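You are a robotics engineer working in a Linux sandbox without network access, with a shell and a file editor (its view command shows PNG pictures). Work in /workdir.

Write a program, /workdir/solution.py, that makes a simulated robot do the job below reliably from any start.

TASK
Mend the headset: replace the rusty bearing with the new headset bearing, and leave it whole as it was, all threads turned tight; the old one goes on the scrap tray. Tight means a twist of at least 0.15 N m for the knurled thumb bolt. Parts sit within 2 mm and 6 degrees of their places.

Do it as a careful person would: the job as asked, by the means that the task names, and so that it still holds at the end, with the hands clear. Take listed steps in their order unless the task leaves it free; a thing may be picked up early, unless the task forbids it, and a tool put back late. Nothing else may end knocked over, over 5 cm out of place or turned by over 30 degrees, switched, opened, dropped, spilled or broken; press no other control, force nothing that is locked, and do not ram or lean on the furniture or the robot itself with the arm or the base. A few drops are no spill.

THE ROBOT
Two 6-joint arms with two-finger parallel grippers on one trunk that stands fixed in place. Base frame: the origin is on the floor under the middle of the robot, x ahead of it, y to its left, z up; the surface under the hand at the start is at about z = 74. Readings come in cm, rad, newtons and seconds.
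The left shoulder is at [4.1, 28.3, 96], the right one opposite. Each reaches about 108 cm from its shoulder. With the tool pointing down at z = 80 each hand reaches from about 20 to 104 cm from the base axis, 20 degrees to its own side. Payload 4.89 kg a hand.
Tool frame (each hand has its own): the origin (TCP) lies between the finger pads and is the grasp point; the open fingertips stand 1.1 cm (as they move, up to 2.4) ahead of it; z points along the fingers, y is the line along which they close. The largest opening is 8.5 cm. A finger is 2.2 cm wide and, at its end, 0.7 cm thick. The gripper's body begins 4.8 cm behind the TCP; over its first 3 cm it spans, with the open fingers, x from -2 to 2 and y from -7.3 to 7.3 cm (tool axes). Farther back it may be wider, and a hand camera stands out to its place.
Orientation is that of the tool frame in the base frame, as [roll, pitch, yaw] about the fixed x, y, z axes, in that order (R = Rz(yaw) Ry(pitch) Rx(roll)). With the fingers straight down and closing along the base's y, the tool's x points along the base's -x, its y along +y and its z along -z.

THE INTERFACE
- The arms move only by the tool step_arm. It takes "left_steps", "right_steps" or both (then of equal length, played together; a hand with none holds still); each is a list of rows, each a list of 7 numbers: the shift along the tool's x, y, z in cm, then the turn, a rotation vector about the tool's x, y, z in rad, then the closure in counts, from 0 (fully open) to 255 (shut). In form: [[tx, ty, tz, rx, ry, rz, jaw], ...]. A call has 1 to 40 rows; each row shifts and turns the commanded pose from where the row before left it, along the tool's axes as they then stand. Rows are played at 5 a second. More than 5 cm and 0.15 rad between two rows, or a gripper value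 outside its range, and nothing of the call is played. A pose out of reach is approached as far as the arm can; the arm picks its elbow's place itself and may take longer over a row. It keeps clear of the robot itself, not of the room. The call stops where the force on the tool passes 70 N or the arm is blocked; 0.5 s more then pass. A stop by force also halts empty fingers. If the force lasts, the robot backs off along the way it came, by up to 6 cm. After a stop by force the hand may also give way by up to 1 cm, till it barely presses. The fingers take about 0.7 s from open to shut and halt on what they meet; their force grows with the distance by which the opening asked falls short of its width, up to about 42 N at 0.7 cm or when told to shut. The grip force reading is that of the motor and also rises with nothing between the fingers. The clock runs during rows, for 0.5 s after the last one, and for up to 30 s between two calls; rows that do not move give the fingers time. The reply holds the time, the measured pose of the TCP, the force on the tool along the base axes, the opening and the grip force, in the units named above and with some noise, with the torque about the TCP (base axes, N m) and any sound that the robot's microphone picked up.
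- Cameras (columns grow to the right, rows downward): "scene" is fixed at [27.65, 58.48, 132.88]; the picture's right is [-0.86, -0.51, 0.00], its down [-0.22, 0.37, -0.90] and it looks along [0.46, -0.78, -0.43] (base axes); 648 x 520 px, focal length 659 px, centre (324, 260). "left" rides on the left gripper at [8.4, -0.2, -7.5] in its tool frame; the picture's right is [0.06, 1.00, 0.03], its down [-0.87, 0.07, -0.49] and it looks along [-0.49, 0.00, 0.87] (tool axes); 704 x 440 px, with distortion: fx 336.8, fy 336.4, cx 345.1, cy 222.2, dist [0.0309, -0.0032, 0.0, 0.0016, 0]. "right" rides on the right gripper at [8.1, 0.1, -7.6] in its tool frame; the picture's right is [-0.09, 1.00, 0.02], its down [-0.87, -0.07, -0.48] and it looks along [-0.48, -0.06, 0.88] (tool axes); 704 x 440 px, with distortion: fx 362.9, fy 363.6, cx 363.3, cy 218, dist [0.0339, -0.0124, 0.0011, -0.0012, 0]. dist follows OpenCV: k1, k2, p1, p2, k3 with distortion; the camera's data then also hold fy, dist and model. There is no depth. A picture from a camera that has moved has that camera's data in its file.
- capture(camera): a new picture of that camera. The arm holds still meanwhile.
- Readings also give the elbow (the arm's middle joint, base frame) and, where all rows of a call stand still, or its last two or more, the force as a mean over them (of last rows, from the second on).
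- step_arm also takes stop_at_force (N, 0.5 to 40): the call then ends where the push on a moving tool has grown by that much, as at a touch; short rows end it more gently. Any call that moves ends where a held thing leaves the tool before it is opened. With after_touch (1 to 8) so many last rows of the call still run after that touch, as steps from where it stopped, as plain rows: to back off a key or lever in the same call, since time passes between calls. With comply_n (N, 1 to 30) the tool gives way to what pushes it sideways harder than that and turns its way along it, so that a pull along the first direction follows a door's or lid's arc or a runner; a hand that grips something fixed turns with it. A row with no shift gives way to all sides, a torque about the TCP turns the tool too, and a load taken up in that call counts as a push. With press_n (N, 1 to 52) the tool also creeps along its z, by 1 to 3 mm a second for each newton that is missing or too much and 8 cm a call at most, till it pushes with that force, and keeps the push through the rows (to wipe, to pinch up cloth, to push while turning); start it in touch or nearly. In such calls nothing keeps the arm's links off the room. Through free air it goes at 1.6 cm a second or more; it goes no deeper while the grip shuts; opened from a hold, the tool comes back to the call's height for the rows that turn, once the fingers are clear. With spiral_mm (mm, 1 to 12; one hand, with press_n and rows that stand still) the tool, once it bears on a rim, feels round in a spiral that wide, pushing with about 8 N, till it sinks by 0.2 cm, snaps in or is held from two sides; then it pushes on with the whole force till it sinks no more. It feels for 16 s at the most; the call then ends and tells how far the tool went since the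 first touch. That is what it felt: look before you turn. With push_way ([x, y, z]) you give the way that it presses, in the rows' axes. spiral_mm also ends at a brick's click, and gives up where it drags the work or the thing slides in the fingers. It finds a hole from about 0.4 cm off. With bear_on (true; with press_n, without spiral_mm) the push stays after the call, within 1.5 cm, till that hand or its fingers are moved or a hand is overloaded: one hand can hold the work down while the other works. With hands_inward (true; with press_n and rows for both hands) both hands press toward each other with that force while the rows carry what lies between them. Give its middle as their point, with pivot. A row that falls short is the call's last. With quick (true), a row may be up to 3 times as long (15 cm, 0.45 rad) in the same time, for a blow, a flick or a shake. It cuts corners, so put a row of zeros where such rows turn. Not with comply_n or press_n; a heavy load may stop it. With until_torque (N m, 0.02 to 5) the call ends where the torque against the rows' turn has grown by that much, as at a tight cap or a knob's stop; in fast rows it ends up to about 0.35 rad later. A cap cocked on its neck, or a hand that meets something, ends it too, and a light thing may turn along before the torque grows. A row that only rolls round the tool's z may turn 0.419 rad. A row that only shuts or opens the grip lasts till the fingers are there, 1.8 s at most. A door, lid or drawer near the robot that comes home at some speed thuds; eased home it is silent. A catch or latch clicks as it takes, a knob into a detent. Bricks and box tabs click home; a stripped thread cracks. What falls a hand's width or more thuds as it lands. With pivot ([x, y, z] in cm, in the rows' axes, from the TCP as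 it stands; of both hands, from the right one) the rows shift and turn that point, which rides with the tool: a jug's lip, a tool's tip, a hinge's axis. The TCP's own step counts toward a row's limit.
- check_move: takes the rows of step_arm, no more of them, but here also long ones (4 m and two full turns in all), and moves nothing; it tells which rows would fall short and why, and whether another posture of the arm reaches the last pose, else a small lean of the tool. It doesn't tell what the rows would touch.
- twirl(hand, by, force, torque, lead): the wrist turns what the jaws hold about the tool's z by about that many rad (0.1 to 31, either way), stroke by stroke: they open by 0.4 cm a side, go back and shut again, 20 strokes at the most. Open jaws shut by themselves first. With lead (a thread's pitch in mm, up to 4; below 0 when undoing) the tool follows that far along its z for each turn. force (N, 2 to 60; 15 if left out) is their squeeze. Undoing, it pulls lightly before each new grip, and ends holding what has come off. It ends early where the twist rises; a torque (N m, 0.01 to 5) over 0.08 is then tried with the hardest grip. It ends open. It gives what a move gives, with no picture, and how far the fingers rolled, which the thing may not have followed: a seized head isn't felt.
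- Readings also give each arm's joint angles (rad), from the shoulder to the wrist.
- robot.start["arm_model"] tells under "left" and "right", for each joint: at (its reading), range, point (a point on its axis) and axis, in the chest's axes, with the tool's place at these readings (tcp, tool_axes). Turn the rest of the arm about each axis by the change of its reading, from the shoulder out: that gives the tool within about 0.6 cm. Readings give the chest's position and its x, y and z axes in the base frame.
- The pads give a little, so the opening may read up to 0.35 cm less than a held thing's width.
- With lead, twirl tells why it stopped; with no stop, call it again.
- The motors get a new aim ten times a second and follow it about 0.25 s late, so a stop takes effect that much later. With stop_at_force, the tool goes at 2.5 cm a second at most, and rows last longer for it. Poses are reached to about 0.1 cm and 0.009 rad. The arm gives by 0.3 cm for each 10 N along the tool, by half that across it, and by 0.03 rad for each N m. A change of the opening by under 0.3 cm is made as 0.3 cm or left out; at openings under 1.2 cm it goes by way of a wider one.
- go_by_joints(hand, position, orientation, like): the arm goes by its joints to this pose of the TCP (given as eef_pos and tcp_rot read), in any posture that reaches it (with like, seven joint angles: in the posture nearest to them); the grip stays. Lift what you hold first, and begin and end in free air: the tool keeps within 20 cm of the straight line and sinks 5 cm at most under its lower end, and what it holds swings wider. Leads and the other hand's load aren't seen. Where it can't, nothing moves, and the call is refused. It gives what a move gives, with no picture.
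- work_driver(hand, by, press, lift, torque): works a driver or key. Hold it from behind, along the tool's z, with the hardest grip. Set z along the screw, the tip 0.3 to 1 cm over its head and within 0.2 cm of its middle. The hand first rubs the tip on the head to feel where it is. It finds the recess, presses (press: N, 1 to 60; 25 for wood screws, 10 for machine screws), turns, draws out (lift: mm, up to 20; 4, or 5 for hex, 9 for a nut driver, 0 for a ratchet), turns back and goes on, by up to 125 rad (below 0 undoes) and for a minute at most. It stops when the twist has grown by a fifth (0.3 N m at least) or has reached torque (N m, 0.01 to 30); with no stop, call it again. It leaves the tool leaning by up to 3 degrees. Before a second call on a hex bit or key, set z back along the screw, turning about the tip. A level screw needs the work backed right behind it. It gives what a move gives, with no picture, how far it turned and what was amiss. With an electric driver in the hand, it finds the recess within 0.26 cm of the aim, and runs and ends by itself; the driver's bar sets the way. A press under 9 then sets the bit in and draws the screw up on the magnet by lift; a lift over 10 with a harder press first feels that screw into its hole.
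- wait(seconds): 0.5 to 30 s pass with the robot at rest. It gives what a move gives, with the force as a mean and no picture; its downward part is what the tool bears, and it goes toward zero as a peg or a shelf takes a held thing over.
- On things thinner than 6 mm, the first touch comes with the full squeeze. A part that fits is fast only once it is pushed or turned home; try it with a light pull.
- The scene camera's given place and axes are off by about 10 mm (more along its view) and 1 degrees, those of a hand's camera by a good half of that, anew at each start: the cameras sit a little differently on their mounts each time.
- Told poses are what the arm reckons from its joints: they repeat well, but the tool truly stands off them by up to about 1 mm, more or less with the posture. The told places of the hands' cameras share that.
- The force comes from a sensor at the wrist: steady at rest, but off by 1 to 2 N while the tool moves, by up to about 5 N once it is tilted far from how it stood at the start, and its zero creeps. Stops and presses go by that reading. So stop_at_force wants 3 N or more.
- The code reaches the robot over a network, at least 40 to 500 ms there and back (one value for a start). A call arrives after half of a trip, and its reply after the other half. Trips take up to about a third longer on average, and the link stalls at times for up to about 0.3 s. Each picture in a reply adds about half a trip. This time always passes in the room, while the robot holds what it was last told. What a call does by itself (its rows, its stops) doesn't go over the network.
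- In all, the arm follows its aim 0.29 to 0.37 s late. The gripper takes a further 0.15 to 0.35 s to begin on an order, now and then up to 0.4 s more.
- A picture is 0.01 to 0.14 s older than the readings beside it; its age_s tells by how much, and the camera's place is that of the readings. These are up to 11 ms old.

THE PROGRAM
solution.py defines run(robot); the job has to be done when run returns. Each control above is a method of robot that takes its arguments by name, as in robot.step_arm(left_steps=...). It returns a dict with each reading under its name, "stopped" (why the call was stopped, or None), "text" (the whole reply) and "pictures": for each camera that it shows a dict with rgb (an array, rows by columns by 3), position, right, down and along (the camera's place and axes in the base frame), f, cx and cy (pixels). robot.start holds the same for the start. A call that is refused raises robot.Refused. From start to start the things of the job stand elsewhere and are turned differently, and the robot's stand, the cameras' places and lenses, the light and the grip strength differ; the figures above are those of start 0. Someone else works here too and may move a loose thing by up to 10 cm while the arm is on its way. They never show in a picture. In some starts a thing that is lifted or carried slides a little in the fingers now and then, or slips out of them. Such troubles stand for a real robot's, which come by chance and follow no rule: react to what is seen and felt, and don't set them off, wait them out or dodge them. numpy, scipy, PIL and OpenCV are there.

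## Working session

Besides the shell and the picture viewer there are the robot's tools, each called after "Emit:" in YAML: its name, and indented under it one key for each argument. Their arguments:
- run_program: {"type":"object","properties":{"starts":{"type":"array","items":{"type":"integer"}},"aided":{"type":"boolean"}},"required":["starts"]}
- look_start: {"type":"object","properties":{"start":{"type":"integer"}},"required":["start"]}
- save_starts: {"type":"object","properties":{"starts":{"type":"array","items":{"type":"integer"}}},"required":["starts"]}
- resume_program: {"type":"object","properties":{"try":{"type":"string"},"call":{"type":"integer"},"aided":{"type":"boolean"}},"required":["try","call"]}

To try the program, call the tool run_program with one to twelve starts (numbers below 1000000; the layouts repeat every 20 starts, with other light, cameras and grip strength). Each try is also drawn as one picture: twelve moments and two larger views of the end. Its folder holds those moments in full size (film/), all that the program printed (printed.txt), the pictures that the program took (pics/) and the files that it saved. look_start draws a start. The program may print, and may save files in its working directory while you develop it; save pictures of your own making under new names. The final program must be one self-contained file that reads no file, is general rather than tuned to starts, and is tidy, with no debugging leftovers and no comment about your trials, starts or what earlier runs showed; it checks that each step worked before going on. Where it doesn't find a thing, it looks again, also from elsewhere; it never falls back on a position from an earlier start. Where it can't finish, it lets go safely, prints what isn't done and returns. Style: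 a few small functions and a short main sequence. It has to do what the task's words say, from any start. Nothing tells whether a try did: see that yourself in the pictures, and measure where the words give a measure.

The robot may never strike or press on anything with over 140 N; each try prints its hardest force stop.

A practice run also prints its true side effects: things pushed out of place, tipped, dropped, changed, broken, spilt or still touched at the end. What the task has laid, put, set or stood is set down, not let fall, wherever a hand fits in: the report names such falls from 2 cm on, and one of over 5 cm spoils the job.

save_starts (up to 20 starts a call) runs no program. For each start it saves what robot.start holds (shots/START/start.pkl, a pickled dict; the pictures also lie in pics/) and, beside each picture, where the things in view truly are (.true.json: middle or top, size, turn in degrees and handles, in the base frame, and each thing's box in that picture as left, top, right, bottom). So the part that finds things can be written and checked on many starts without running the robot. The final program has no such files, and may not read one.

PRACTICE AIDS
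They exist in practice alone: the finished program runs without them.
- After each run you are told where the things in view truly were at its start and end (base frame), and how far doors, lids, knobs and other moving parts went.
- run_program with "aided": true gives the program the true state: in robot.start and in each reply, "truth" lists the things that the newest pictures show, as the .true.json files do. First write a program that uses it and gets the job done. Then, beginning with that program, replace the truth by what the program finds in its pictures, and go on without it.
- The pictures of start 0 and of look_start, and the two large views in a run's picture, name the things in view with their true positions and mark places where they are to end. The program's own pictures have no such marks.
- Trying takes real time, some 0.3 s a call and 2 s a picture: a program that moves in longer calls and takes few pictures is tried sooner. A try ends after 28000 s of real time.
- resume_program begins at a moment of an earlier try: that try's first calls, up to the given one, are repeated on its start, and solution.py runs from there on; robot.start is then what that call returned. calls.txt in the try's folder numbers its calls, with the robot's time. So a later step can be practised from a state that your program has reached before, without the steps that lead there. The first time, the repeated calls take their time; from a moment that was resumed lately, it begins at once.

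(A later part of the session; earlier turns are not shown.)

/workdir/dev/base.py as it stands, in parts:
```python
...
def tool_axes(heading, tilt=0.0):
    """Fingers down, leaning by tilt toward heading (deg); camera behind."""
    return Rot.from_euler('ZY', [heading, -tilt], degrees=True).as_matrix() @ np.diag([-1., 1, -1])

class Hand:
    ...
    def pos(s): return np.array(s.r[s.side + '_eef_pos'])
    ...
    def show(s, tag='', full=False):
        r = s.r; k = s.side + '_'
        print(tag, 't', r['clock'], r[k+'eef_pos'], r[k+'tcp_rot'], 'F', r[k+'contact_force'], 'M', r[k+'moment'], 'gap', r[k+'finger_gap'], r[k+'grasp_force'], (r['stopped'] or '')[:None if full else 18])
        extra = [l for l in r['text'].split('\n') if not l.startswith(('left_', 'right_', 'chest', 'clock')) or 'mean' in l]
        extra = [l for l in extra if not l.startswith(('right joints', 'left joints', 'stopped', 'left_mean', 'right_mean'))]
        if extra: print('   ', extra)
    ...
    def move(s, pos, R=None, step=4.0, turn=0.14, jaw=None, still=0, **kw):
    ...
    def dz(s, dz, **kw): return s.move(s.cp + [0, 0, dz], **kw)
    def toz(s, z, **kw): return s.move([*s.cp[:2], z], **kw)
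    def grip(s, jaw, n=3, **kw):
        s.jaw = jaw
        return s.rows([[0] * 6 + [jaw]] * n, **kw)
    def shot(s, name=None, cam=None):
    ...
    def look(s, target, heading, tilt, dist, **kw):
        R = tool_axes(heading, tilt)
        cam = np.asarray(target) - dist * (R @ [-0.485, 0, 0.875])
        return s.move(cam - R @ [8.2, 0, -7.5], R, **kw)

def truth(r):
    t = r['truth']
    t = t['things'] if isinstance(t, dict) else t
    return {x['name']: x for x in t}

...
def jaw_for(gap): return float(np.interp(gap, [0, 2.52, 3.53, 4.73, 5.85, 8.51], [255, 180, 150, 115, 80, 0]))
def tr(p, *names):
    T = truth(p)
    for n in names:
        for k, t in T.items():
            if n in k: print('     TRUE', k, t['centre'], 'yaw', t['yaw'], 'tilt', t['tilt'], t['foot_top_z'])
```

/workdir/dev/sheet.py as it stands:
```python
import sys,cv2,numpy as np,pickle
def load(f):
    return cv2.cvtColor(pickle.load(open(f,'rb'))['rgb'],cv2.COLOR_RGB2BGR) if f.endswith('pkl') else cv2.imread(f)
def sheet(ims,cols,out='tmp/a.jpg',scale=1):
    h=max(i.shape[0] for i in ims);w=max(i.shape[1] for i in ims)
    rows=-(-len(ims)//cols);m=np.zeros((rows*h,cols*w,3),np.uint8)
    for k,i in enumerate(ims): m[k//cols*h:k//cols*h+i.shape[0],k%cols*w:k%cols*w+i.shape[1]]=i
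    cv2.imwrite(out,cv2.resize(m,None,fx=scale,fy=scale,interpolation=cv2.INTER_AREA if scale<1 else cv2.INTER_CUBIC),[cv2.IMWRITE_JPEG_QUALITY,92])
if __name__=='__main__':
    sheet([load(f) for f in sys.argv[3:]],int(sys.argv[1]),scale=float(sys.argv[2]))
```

View /workdir/tmp/a.jpg

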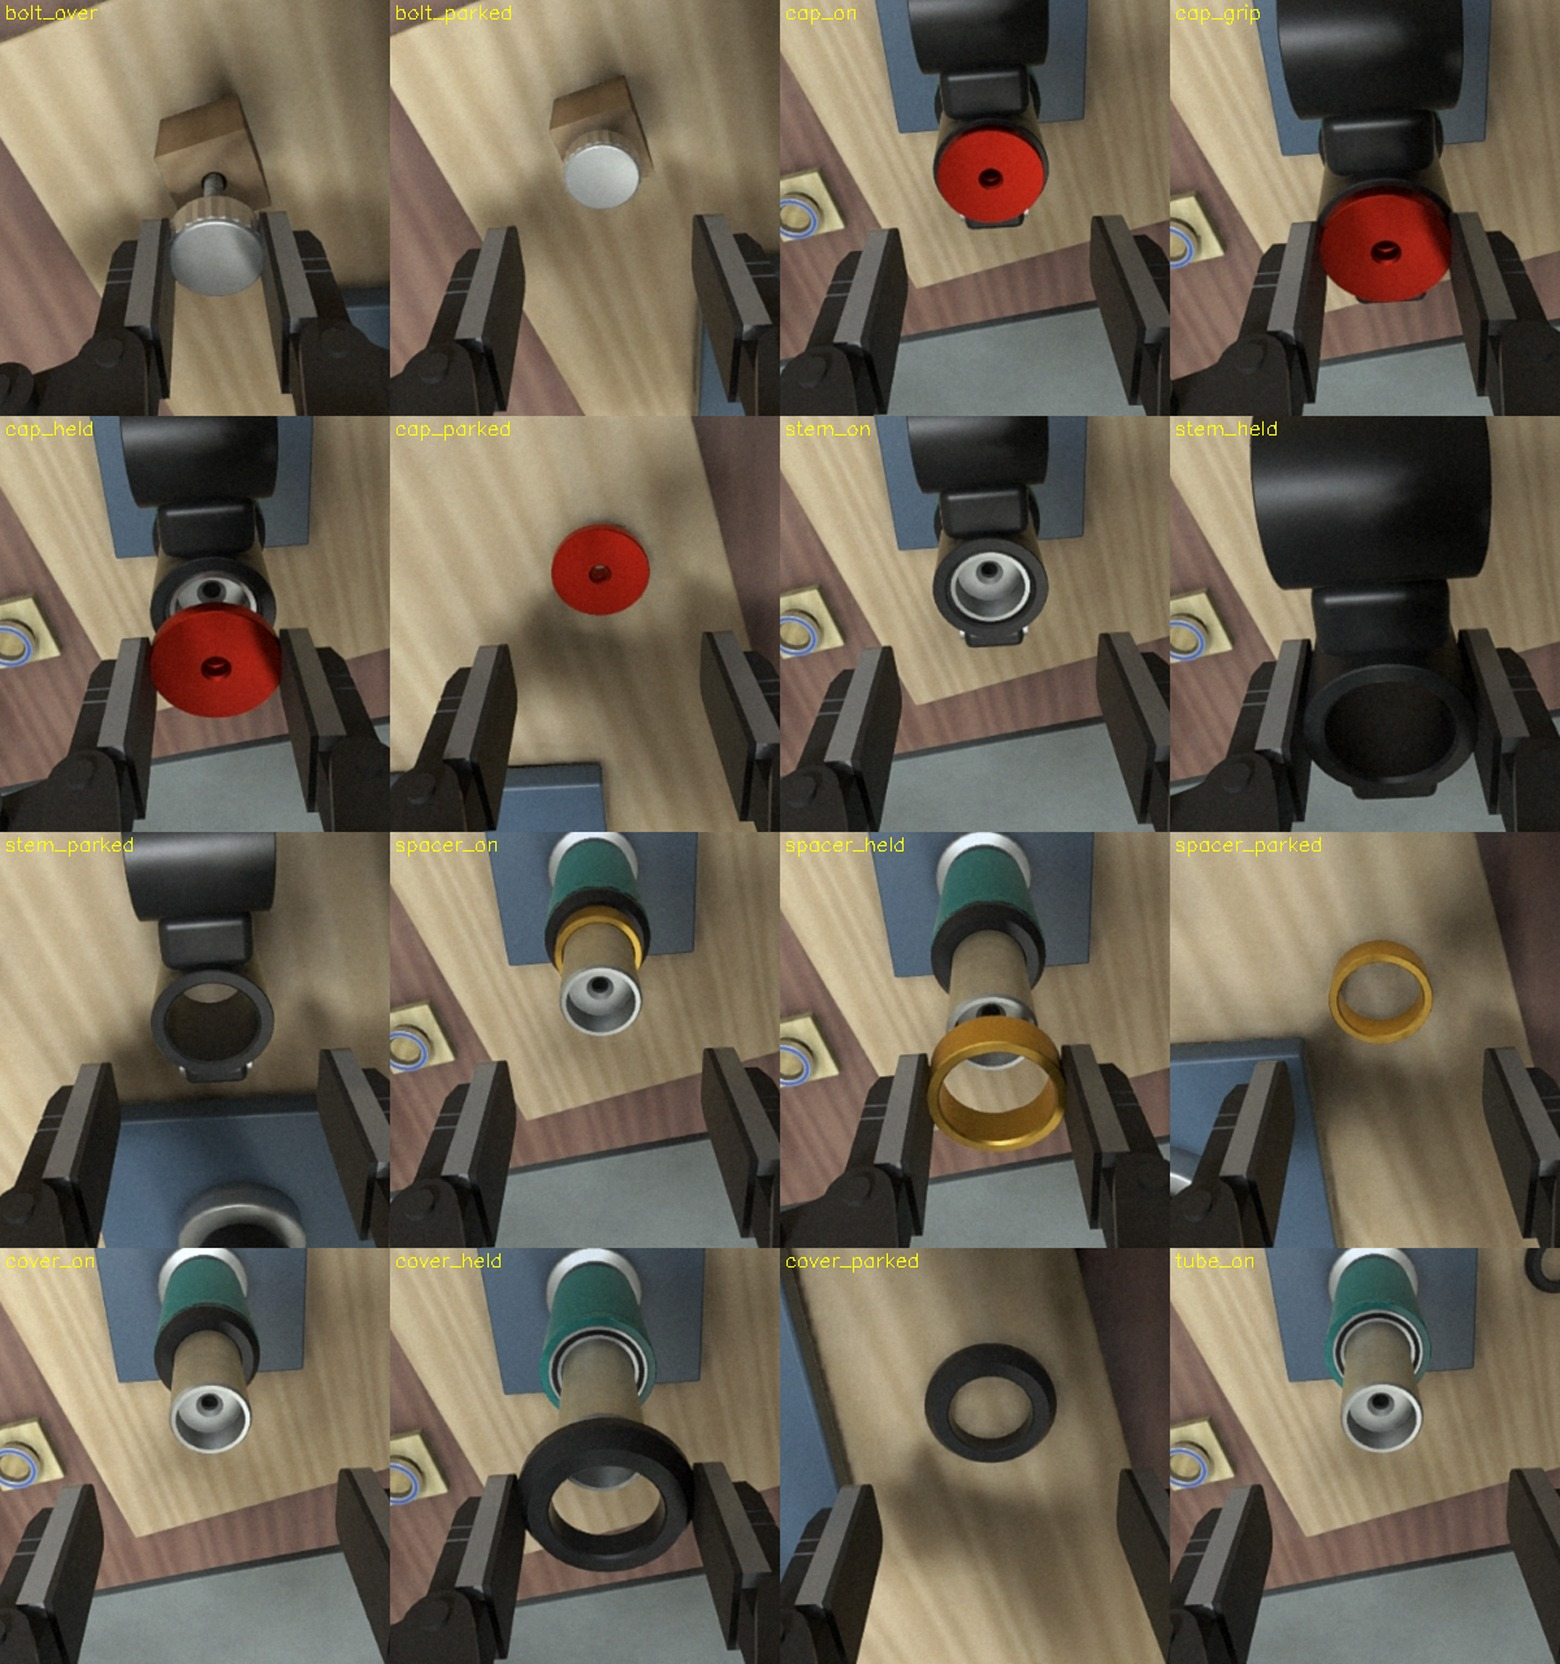

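```bash
cd /workdir; tail -3 runs/004_start0/calls.txt; cat > dev/e4.py <<'EOF'
def run(robot):
    H = Hand(robot, 'right'); H.jaw = jaw_for(6.3); L = Hand(robot, 'left')
    A = np.array([62.9, -7.02]); B = 75.2; R = tool_axes(75)
    H.move([*A, 90.25], R); H.grip(255); H.show('tube grip'); H.shot('tube_grip')
    H.dz(16, step=0.5, stop_at_force=25); H.show('lifted'); tr(H.shot('tube_held'), 'tube', 'stand', 'rusty')
    H.move([54, -35, H.cp[2]], step=2.5); H.toz(85.3, step=2.5); H.dz(-1.5, step=0.15, stop_at_force=4); H.show('down')
    H.grip(jaw_for(6.3)); H.dz(5); tr(H.shot('tube_parked'), 'tube')
    H.toz(101); H.move([*A, 101]); H.shot('bare'); H.move([50, -30, 105])
    top = np.array([*A, 94.8])
    for i, h in enumerate((30, -30, -90)):
        L.move(top + [0, 0, 7], tool_axes(h), jaw=jaw_for(5.8)); L.shot(f'L{i}')
    T = tool_axes(-30, 38); off = np.array([0.95, 0, 2.07]); back = np.array([-np.cos(np.radians(30)), np.sin(np.radians(30)), 0])
    def at(p, T=T): return np.asarray(p) - T @ off
    L.move(at(top + [0, 0, 5]), T); L.shot('L3')
    L.move(at(top + 5 * back + [0, 0, 3])); L.move(at([*A, 84] + 5 * back)); L.shot('L4'); L.show()
    L.move(at([*A, 81.5]), step=0.5, stop_at_force=4); L.show('over old'); L.shot('L5'); L.shot('s1', 'scene')
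    L.move(at([*A, 80.2]), step=0.2, stop_at_force=4); L.show('at old')
    L.grip(255); L.show('grip'); tr(L.shot('old_grip'), 'rusty')
    L.dz(16.5, step=0.5, stop_at_force=25); L.show('lifted'); tr(L.shot('old_held'), 'rusty', 'stand')
    T2 = tool_axes(-15, 33)
    L.move(at([94.5, 8.5, 84], T2), T2, step=2.5); L.show(); L.shot('tray_over')
    L.move(at([94.5, 8.5, 76], T2), step=2); L.dz(-2, step=0.15, stop_at_force=4); L.show('tray'); tr(L.shot('tray_down'), 'rusty'); L.shot('s2', 'scene')
    L.grip(jaw_for(5.2)); L.dz(8); tr(L.shot('tray_left'), 'rusty', 'tray')
    N = np.array([82.9, 2.2, 76.37])
    L.move(N + [0, 0, 7], tool_axes(-30), jaw=jaw_for(5.8)); L.shot('new_over')
    L.move(at(N + [0, 0, 4]), T); L.shot('new_over2')
    L.move(at(N), step=0.3, stop_at_force=4); L.show('at new'); L.shot('s3', 'scene')
    L.grip(255); L.show('grip'); L.shot('new_grip')
    L.dz(3, step=0.5); tr(L.shot('new_held'), 'headset bearing')
    L.move(at([*N[:2], 97]), step=2.5); L.move(at(top + [0, 0, 1.5]), step=2.5); tr(L.shot('new_top'), 'headset bearing')
    for d in ([0.1, 0], [0.2, 0], [0, 0.1], [0, 0.2], [-0.15, 0], [0, -0.15], [0, 0]):
        L.move(at(top + [*d, 0.8]), step=1); L.show(str(d))
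        L.dz(-1.6, step=0.15, stop_at_force=4); L.show('   try'); tr(L.shot(), 'headset bearing', 'stand')
        if d != [0, 0]: L.move(at(top + [*d, 0.8]), step=0.5)
    L.move(at([*A, 81]), step=0.5, stop_at_force=6); L.show('slid')
    L.dz(-1.2, step=0.15, stop_at_force=5); L.show('seated'); tr(L.shot('new_seated'), 'headset bearing', 'stand')
    L.grip(jaw_for(5.8)); L.move(L.cp + 5 * back + [0, 0, 4], step=1.5); tr(L.shot('new_left'), 'headset bearing', 'stand')
    L.move([50, 20, 105], tool_axes(0))
    H.move([54, -35, 88], R); H.toz(84.25, step=0.5); H.grip(255); H.show('tube'); H.toz(106.5, step=2.5); H.move([*A, 106.5], step=2.5); tr(H.shot('tube_top'), 'tube')
    for d in ([0.15, 0], [0, 0.25], [-0.25, 0], [0, 0]):
        H.move([*(A + d), 105.5]); H.dz(-2.5, step=0.2, stop_at_force=4); H.show(f'   try {d}'); tr(H.shot(), 'tube', 'stand')
        if d != [0, 0]: H.toz(105.5, step=0.5)
    H.toz(89.8, step=0.4, stop_at_force=6); H.show('seated'); tr(H.shot('tube_seated'), 'tube', 'stand')
    H.grip(jaw_for(6.3)); H.toz(96); H.grip(255); H.show('steerer')
    for i in range(6):
        H.move(H.cp + [0.1, 0, 0], still=2); H.show('push')
    tr(H.shot(), 'tube', 'stand')
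    H.move(H.cp + [-0.6, 0, 0], step=0.2); H.grip(100); H.dz(5)
EOF
cat dev/base.py dev/e4.py > solution.py
```

```text
118 386.8 s step_arm
119 387.0 s capture
120 387.3 s capture
```

Emit:
resume_program:
  try: "004_start0"
  call: 118
  aided: true

```text
start 0: the program ran to its end; ended at 592 s after 126 calls; force stops 0; side effects: none; picture: runs/005_start0/film.png
truly, at the start (base frame, cm): headset bearing middle [82.9, 2.2, 76.4], turned 86.0 degrees; head tube middle [63.3, -5.4, 84.5], turned -105.0 degrees; bearing cover middle [62.9, -7.0, 89.4], turned -105.0 degrees; headset spacer middle [62.9, -7.0, 90.5], turned -105.0 degrees; handlebar stem middle [62.4, -9.1, 93.1], turned -105.0 degrees; top cap middle [62.9, -7.0, 95.0], turned -105.0 degrees; knurled thumb bolt middle [62.9, -7.0, 95.2], turned -105.0 degrees; scrap tray middle [95.1, 8.4, 75.3], turned -115.0 degrees
truly, at the end (base frame, cm): headset bearing middle [62.9, -7.0, 80.2], turned 86.0 degrees; head tube middle [63.3, -5.5, 91.0], turned -105.0 degrees; bearing cover middle [50.5, -4.0, 75.7], turned -105.0 degrees; headset spacer middle [51.0, -13.0, 75.8], turned -105.0 degrees; handlebar stem middle [59.5, -22.1, 77.2], turned -105.0 degrees; top cap middle [51.1, -22.1, 75.8], turned -105.0 degrees; knurled thumb bolt middle [70.2, -23.8, 77.7], turned 62.0 degrees; rusty bearing middle [94.6, 8.4, 74.8], turned -91.0 degrees; scrap tray middle [95.1, 8.4, 75.3], turned -115.0 degrees; fork stand middle [62.9, -7.0, 85.0], turned -105.0 degrees; headset board middle [61.8, -8.0, 76.1], turned -89.0 degrees
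 yaw -105.0 tilt 0 [75.2, 94.8]
tube t 536.2 [54.14, -35.03, 84.25] [3.138, -0.002, -1.829] F [-0.2, 0.0, -0.4] M [0.01, -0.02, 0.02] gap 4.79 41.7 
     TRUE head tube [63.3, -5.8, 100.7] yaw -105.0 tilt 0 [96.2, 105.3]
   try [0.15, 0] t 548.5 [63.09, -7.02, 102.95] [3.136, -0.002, -1.829] F [-0.2, 0.2, -2.3] M [0.0, 0.0, 0.01] gap 4.79 41.0 
     TRUE head tube [63.4, -5.6, 97.3] yaw -105.0 tilt 0 [92.7, 101.8]
     TRUE fork stand [62.9, -7.0, 85.0] yaw -105.0 tilt 0 [75.2, 94.8]
   try [0, 0.25] t 555.1 [62.93, -6.79, 103.0] [3.138, -0.002, -1.829] F [0.0, -0.2, -2.7] M [0.01, 0.0, 0.02] gap 4.79 41.0 
     TRUE head tube [63.2, -5.4, 97.3] yaw -105.0 tilt 0 [92.8, 101.8]
     TRUE fork stand [62.9, -7.0, 85.0] yaw -105.0 tilt 0 [75.2, 94.8]
   try [-0.25, 0] t 561.8 [62.7, -6.99, 103.09] [3.14, 0.0, -1.829] F [0.2, -0.4, -1.9] M [0.11, -0.1, 0.01] gap 4.79 41.4 
     TRUE head tube [63.1, -5.5, 97.4] yaw -105.0 tilt 2 [92.7, 102.0]
     TRUE fork stand [62.9, -7.0, 85.0] yaw -105.0 tilt 0 [75.2, 94.8]
   try [0, 0] t 568.4 [62.93, -7.0, 103.08] [3.136, -0.002, -1.829] F [-0.1, 0.1, -2.8] M [-0.03, 0.02, 0.01] gap 4.79 41.5 
     TRUE head tube [63.3, -5.6, 97.4] yaw -105.0 tilt 2 [92.8, 102.0]
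     TRUE fork stand [62.9, -7.0, 85.0] yaw -105.0 tilt 0 [75.2, 94.8]
seated t 573.1 [62.9, -6.99, 96.68] [3.136, -0.002, -1.829] F [-0.5, 0.4, -2.7] M [0.0, -0.07, 0.03] gap 4.79 41.2 stopped in row 19 
     TRUE head tube [63.3, -5.4, 91.1] yaw -105.0 tilt 3 [86.4, 95.8]
     TRUE fork stand [62.9, -7.0, 85.0] yaw -105.0 tilt 0 [75.2, 94.8]
steerer t 578.4 [62.91, -7.0, 96.01] [3.138, -0.002, -1.829] F [-0.3, -0.4, -0.3] M [0.08, -0.04, 0.02] gap 4.79 41.4 
push t 579.8 [62.96, -7.03, 96.01] [3.136, 0.0, -1.827] F [-0.2, 1.9, -0.7] M [0.16, 0.01, 0.03] gap 4.79 41.5 
push t 581.3 [63.0, -7.0, 96.03] [3.135, -0.002, -1.829] F [-2.6, 1.6, 0.1] M [0.1, 0.03, 0.03] gap 4.79 42.0 
push t 582.7 [63.15, -6.99, 96.04] [3.135, -0.003, -1.829] F [-3.5, 0.8, 0.7] M [0.04, 0.05, 0.02] gap 4.79 41.6 
push t 584.1 [63.15, -7.0, 96.04] [3.133, -0.003, -1.829] F [-4.3, 1.3, 0.2] M [0.08, 0.08, 0.0] gap 4.79 42.0 
push t 585.6 [63.17, -6.99, 96.04] [3.13, -0.004, -1.827] F [-8.1, 2.0, 0.8] M [0.05, 0.16, 0.03] gap 4.79 41.9 
push t 587.0 [63.25, -6.94, 96.05] [3.13, -0.006, -1.827] F [-8.5, 1.9, 1.6] M [0.02, 0.21, 0.02] gap 4.79 41.3 
     TRUE head tube [63.6, -5.4, 91.1] yaw -105.0 tilt 2 [86.4, 95.7]
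     TRUE fork stand [62.9, -7.0, 85.0] yaw -105.0 tilt 0 [75.2, 94.8]
```

```bash
cd /workdir; sed -e 's/ M \[[^]]*\]//' -e 's/TRUE//' $(ls -d runs/* | tail -1)/printed.txt | grep -v 'fork stand \[62.9, -7.0, 85.0\] yaw -105.0 tilt 0' | head -48
```

```text
tube grip t 390.3 [62.92, -7.05, 90.23] [-3.138, 0.002, -1.829] F [0.4, 0.3, -0.8] gap 4.79 41.3 
lifted t 397.8 [62.88, -7.08, 106.22] [-3.14, 0.002, -1.829] F [0.2, 0.2, -3.7] gap 4.79 41.1 
      head tube [63.3, -5.4, 100.5] yaw -105.0 tilt 0 [95.9, 105.0]
      rusty bearing [62.9, -7.0, 80.2] yaw -105.0 tilt 0 [79.8, 80.5]
down t 406.2 [54.15, -35.09, 84.44] [3.14, -0.001, -1.829] F [0.2, 0.6, -2.7] gap 4.79 41.3 stopped in row 8 (
      head tube [54.5, -33.6, 78.5] yaw -105.0 tilt 0 [74.0, 83.0]
 t 432.4 [58.11, -4.25, 86.29] [-3.138, 0.661, 2.614] F [-0.8, 0.3, 0.4] gap 5.85 0.1 
over old t 436.0 [62.46, -6.72, 83.75] [-3.138, 0.66, 2.615] F [-0.9, 0.2, 0.4] gap 5.85 0.1 
at old t 438.9 [62.52, -6.76, 82.43] [-3.138, 0.661, 2.614] F [-0.5, -0.3, 0.3] gap 5.85 0.0 
grip t 441.3 [62.52, -6.75, 82.45] [3.14, 0.663, 2.616] F [-0.4, -0.1, 0.2] gap 4.09 41.4 
      rusty bearing [62.9, -7.0, 80.2] yaw -105.0 tilt 0 [79.8, 80.6]
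lifted t 449.0 [62.67, -6.82, 98.84] [3.14, 0.663, 2.616] F [-0.6, -0.3, -0.5] gap 4.09 41.3 
      rusty bearing [63.1, -7.1, 96.6] yaw -105.0 tilt 1 [96.2, 97.0]
 t 453.1 [94.32, 8.55, 86.28] [3.14, 0.578, 2.88] F [-1.0, -0.4, -0.2] gap 4.09 41.2 
tray t 458.0 [94.4, 8.54, 77.12] [3.14, 0.578, 2.88] F [-0.9, 0.5, 0.1] gap 4.09 40.9 stopped in row 11 
      rusty bearing [94.7, 8.4, 74.9] yaw -90.0 tilt 0 [74.5, 75.2]
      rusty bearing [94.6, 8.4, 74.8] yaw -91.0 tilt 0 [74.4, 75.1]
      scrap tray [95.1, 8.4, 75.3] yaw -115.0 tilt 0 [74.0, 76.6]
at new t 470.0 [82.59, 2.43, 78.53] [3.14, 0.66, 2.62] F [-0.8, 0.1, 0.9] gap 5.85 0.1 
grip t 472.4 [82.58, 2.44, 78.56] [3.14, 0.66, 2.62] F [-0.7, -0.4, 0.7] gap 4.03 41.2 
      headset bearing [82.9, 2.2, 79.3] yaw 86.0 tilt 0 [78.9, 79.7]
      headset bearing [62.9, -7.1, 96.3] yaw 86.0 tilt 0 [95.9, 96.7]
[0.1, 0] t 481.4 [62.74, -6.77, 97.78] [-3.141, 0.66, 2.62] F [-0.7, -0.4, 0.2] gap 4.03 41.1 
   try t 483.3 [62.7, -6.79, 97.23] [-3.141, 0.66, 2.62] F [-1.0, -0.1, 0.6] gap 4.03 41.3 stopped in row 6 (
      headset bearing [63.0, -7.0, 95.1] yaw 86.0 tilt 0 [94.7, 95.5]
[0.2, 0] t 485.8 [62.79, -6.85, 97.8] [-3.141, 0.66, 2.62] F [-0.2, 0.3, -0.2] gap 4.03 41.5 
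   try t 487.9 [62.79, -6.86, 97.3] [-3.141, 0.66, 2.62] F [-0.6, 0.4, 1.0] gap 4.03 41.0 stopped in row 7 (
      headset bearing [63.1, -7.1, 95.2] yaw 86.0 tilt 0 [94.8, 95.6]
[0, 0.1] t 490.8 [62.59, -6.76, 97.81] [-3.141, 0.66, 2.62] F [-0.1, 0.1, -0.3] gap 4.03 41.7 
   try t 493.4 [62.57, -6.76, 96.86] [-3.141, 0.66, 2.62] F [-0.3, -0.2, -0.1] gap 4.03 41.7 stopped in row 9 (
      headset bearing [62.9, -7.0, 94.7] yaw 86.0 tilt 0 [94.4, 95.1]
[0, 0.2] t 496.0 [62.61, -6.61, 97.86] [-3.141, 0.66, 2.62] F [-0.4, -0.1, -0.3] gap 4.03 41.7 
   try t 498.2 [62.58, -6.55, 97.32] [-3.141, 0.661, 2.619] F [0.1, -0.4, 0.7] gap 4.03 41.3 stopped in row 7 (
      headset bearing [62.9, -6.8, 95.2] yaw 86.0 tilt 0 [94.8, 95.5]
[-0.15, 0] t 500.5 [62.38, -6.81, 97.8] [3.141, 0.66, 2.62] F [-0.5, 0.0, -0.1] gap 4.03 41.2 
   try t 502.7 [62.39, -6.8, 97.3] [3.138, 0.665, 2.618] F [-0.7, 0.1, 1.5] gap 4.03 40.7 stopped in row 7 (
      headset bearing [62.7, -7.0, 95.2] yaw 86.0 tilt 0 [94.8, 95.6]
[0, -0.15] t 505.2 [62.58, -6.93, 97.73] [3.14, 0.663, 2.618] F [-0.9, 0.2, 0.0] gap 4.03 41.2 
   try t 507.4 [62.59, -6.85, 97.17] [3.138, 0.663, 2.618] F [-0.2, 0.7, 0.9] gap 4.03 41.2 stopped in row 7 (
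      headset bearing [62.9, -7.1, 95.0] yaw 86.0 tilt 0 [94.7, 95.4]
[0, 0] t 510.0 [62.57, -6.82, 97.88] [3.14, 0.665, 2.618] F [-0.6, -0.1, -0.3] gap 4.03 41.2 
   try t 513.0 [62.55, -6.77, 96.36] [3.14, 0.665, 2.618] F [-0.4, -0.1, 0.5] gap 4.03 41.0 
      headset bearing [62.9, -7.0, 94.2] yaw 86.0 tilt 0 [93.8, 94.6]
slid t 519.4 [62.53, -6.76, 83.4] [3.14, 0.669, 2.62] F [3.0, -1.8, 1.9] gap 4.03 41.0 
seated t 522.0 [62.56, -6.73, 82.32] [3.138, 0.667, 2.618] F [1.2, -2.2, 5.2] gap 4.03 41.5 
      headset bearing [62.9, -7.0, 80.2] yaw 86.0 tilt 0 [79.8, 80.6]
      headset bearing [62.9, -7.0, 80.2] yaw 86.0 tilt 0 [79.8, 80.5]
tube t 536.2 [54.14, -35.03, 84.25] [3.138, -0.002, -1.829] F [-0.2, 0.0, -0.4] gap 4.79 41.7 
```

```bash
cd /workdir; cat > tmp/t.py <<'EOF'
import sys; sys.path.insert(0,'dev')
from sheet import *
d='runs/005_start0/'
ims=[]
for n in 'tube_held tube_parked bare L1 L5 old_held tray_left new_over new_over2 new_held new_top new_left'.split():
    im=load(d+n+'.pkl')[100:440,210:510].copy(); cv2.putText(im,n,(3,14),0,.5,(0,255,255),1); ims.append(im)
sheet(ims,4,scale=1.3)
EOF
python3 tmp/t.py
```

```text
(no output)
```

View /workdir/tmp/a.jpg

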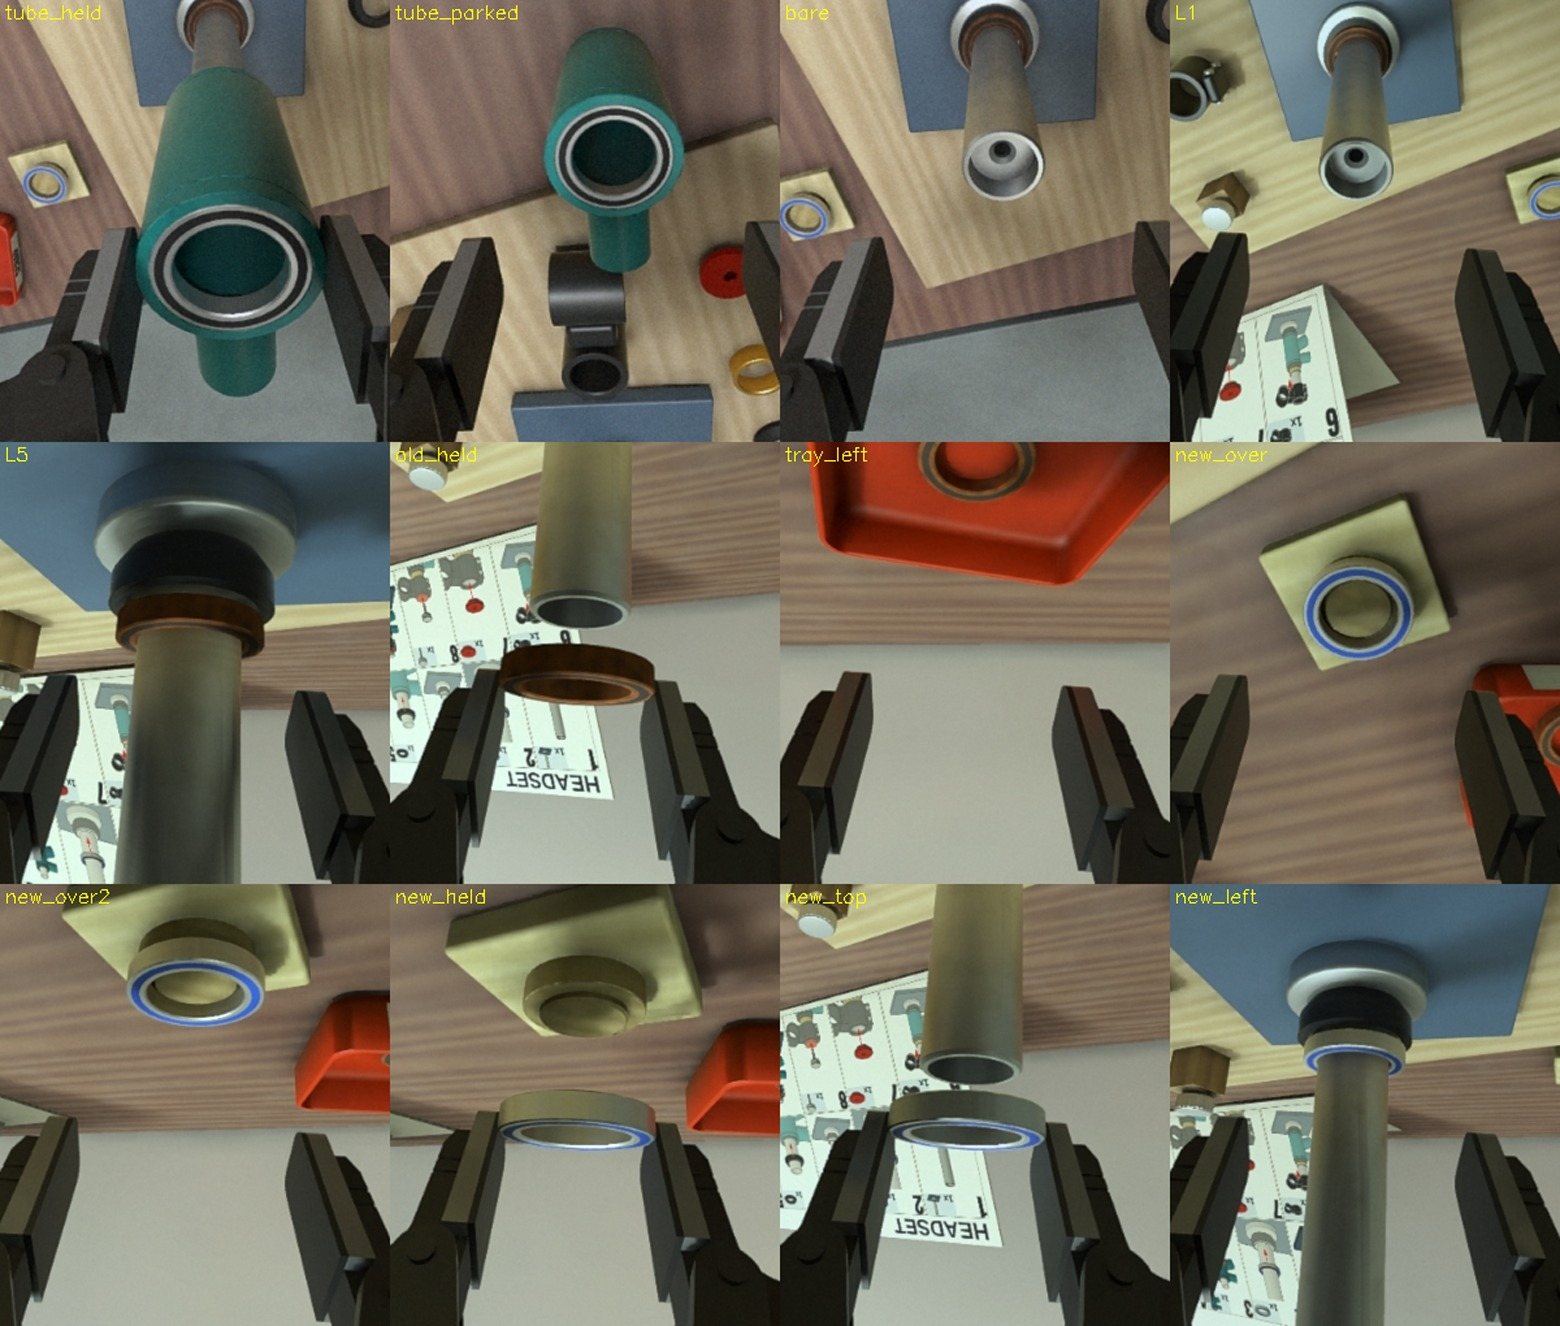

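```bash
cd /workdir; cat > dev/e5.py <<'EOF'
def run(robot):
    T = truth(robot.start)
    H = Hand(robot, 'right'); L = Hand(robot, 'left')
    b = np.array(T['knurled thumb bolt']['centre']); b[2] = T['knurled thumb bolt']['foot_top_z'][1]
    psi = T['knurled thumb bolt']['yaw'] + 180
    out = {}
    def touch(H):
        H.move(b + [0, 0, 3.1], jaw=255, step=2, still=2)
        H.dz(-1.2, step=0.15, stop_at_force=4); out[H.side] = H.pos[2] - 2.43
        H.dz(5, jaw=0)
    L.move([45, 28, 114], tool_axes(0), step=5)
    H.move([52, -14, 116], tool_axes(0), step=5); H.shot('R_over')
    H.look(b - [0, 0, 6], psi - 80, 15, 28, step=5); H.shot('R_tilt')
    for i, h in enumerate((-90, -10, 70)):
        H.move(b + [0, 0, 9], tool_axes(psi + h), turn=0.14 if i == 0 else 0.4); H.shot(f'R{i}')
    touch(H)
    H.move([b[0] + 7, b[1] - 17, b[2] + 5], tool_axes(90), step=5); H.toz(b[2] - 10); H.shot('R_block')
    H.toz(105); H.move([45, -45, 108], step=5)
    L.move([b[0] + 6, b[1] + 16, 112], tool_axes(0), step=5); L.shot('L_over')
    for i, h in enumerate((40, -40, -120)):
        L.move(b + [0, 0, 9], tool_axes(h), turn=0.14 if i == 0 else 0.4); L.shot(f'L{i}')
    L.move(L.cp, tool_axes(-30), turn=0.4)
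    touch(L)
    L.look(b - [0, 0, 7], -30, 30, 28, step=5); L.shot('L_tilt')
    N = np.array(T['headset bearing']['centre'])
    L.move(N + [-3, 3, 26], tool_axes(-30, 20)); L.move(N + [0, 0, 7], tool_axes(-30, 20)); L.shot('L_new')
    print(b, out)
    pickle.dump((T, out), open('info.pkl', 'wb'))
EOF
cat dev/base.py dev/e5.py > solution.py
```

```text
(no output)
```

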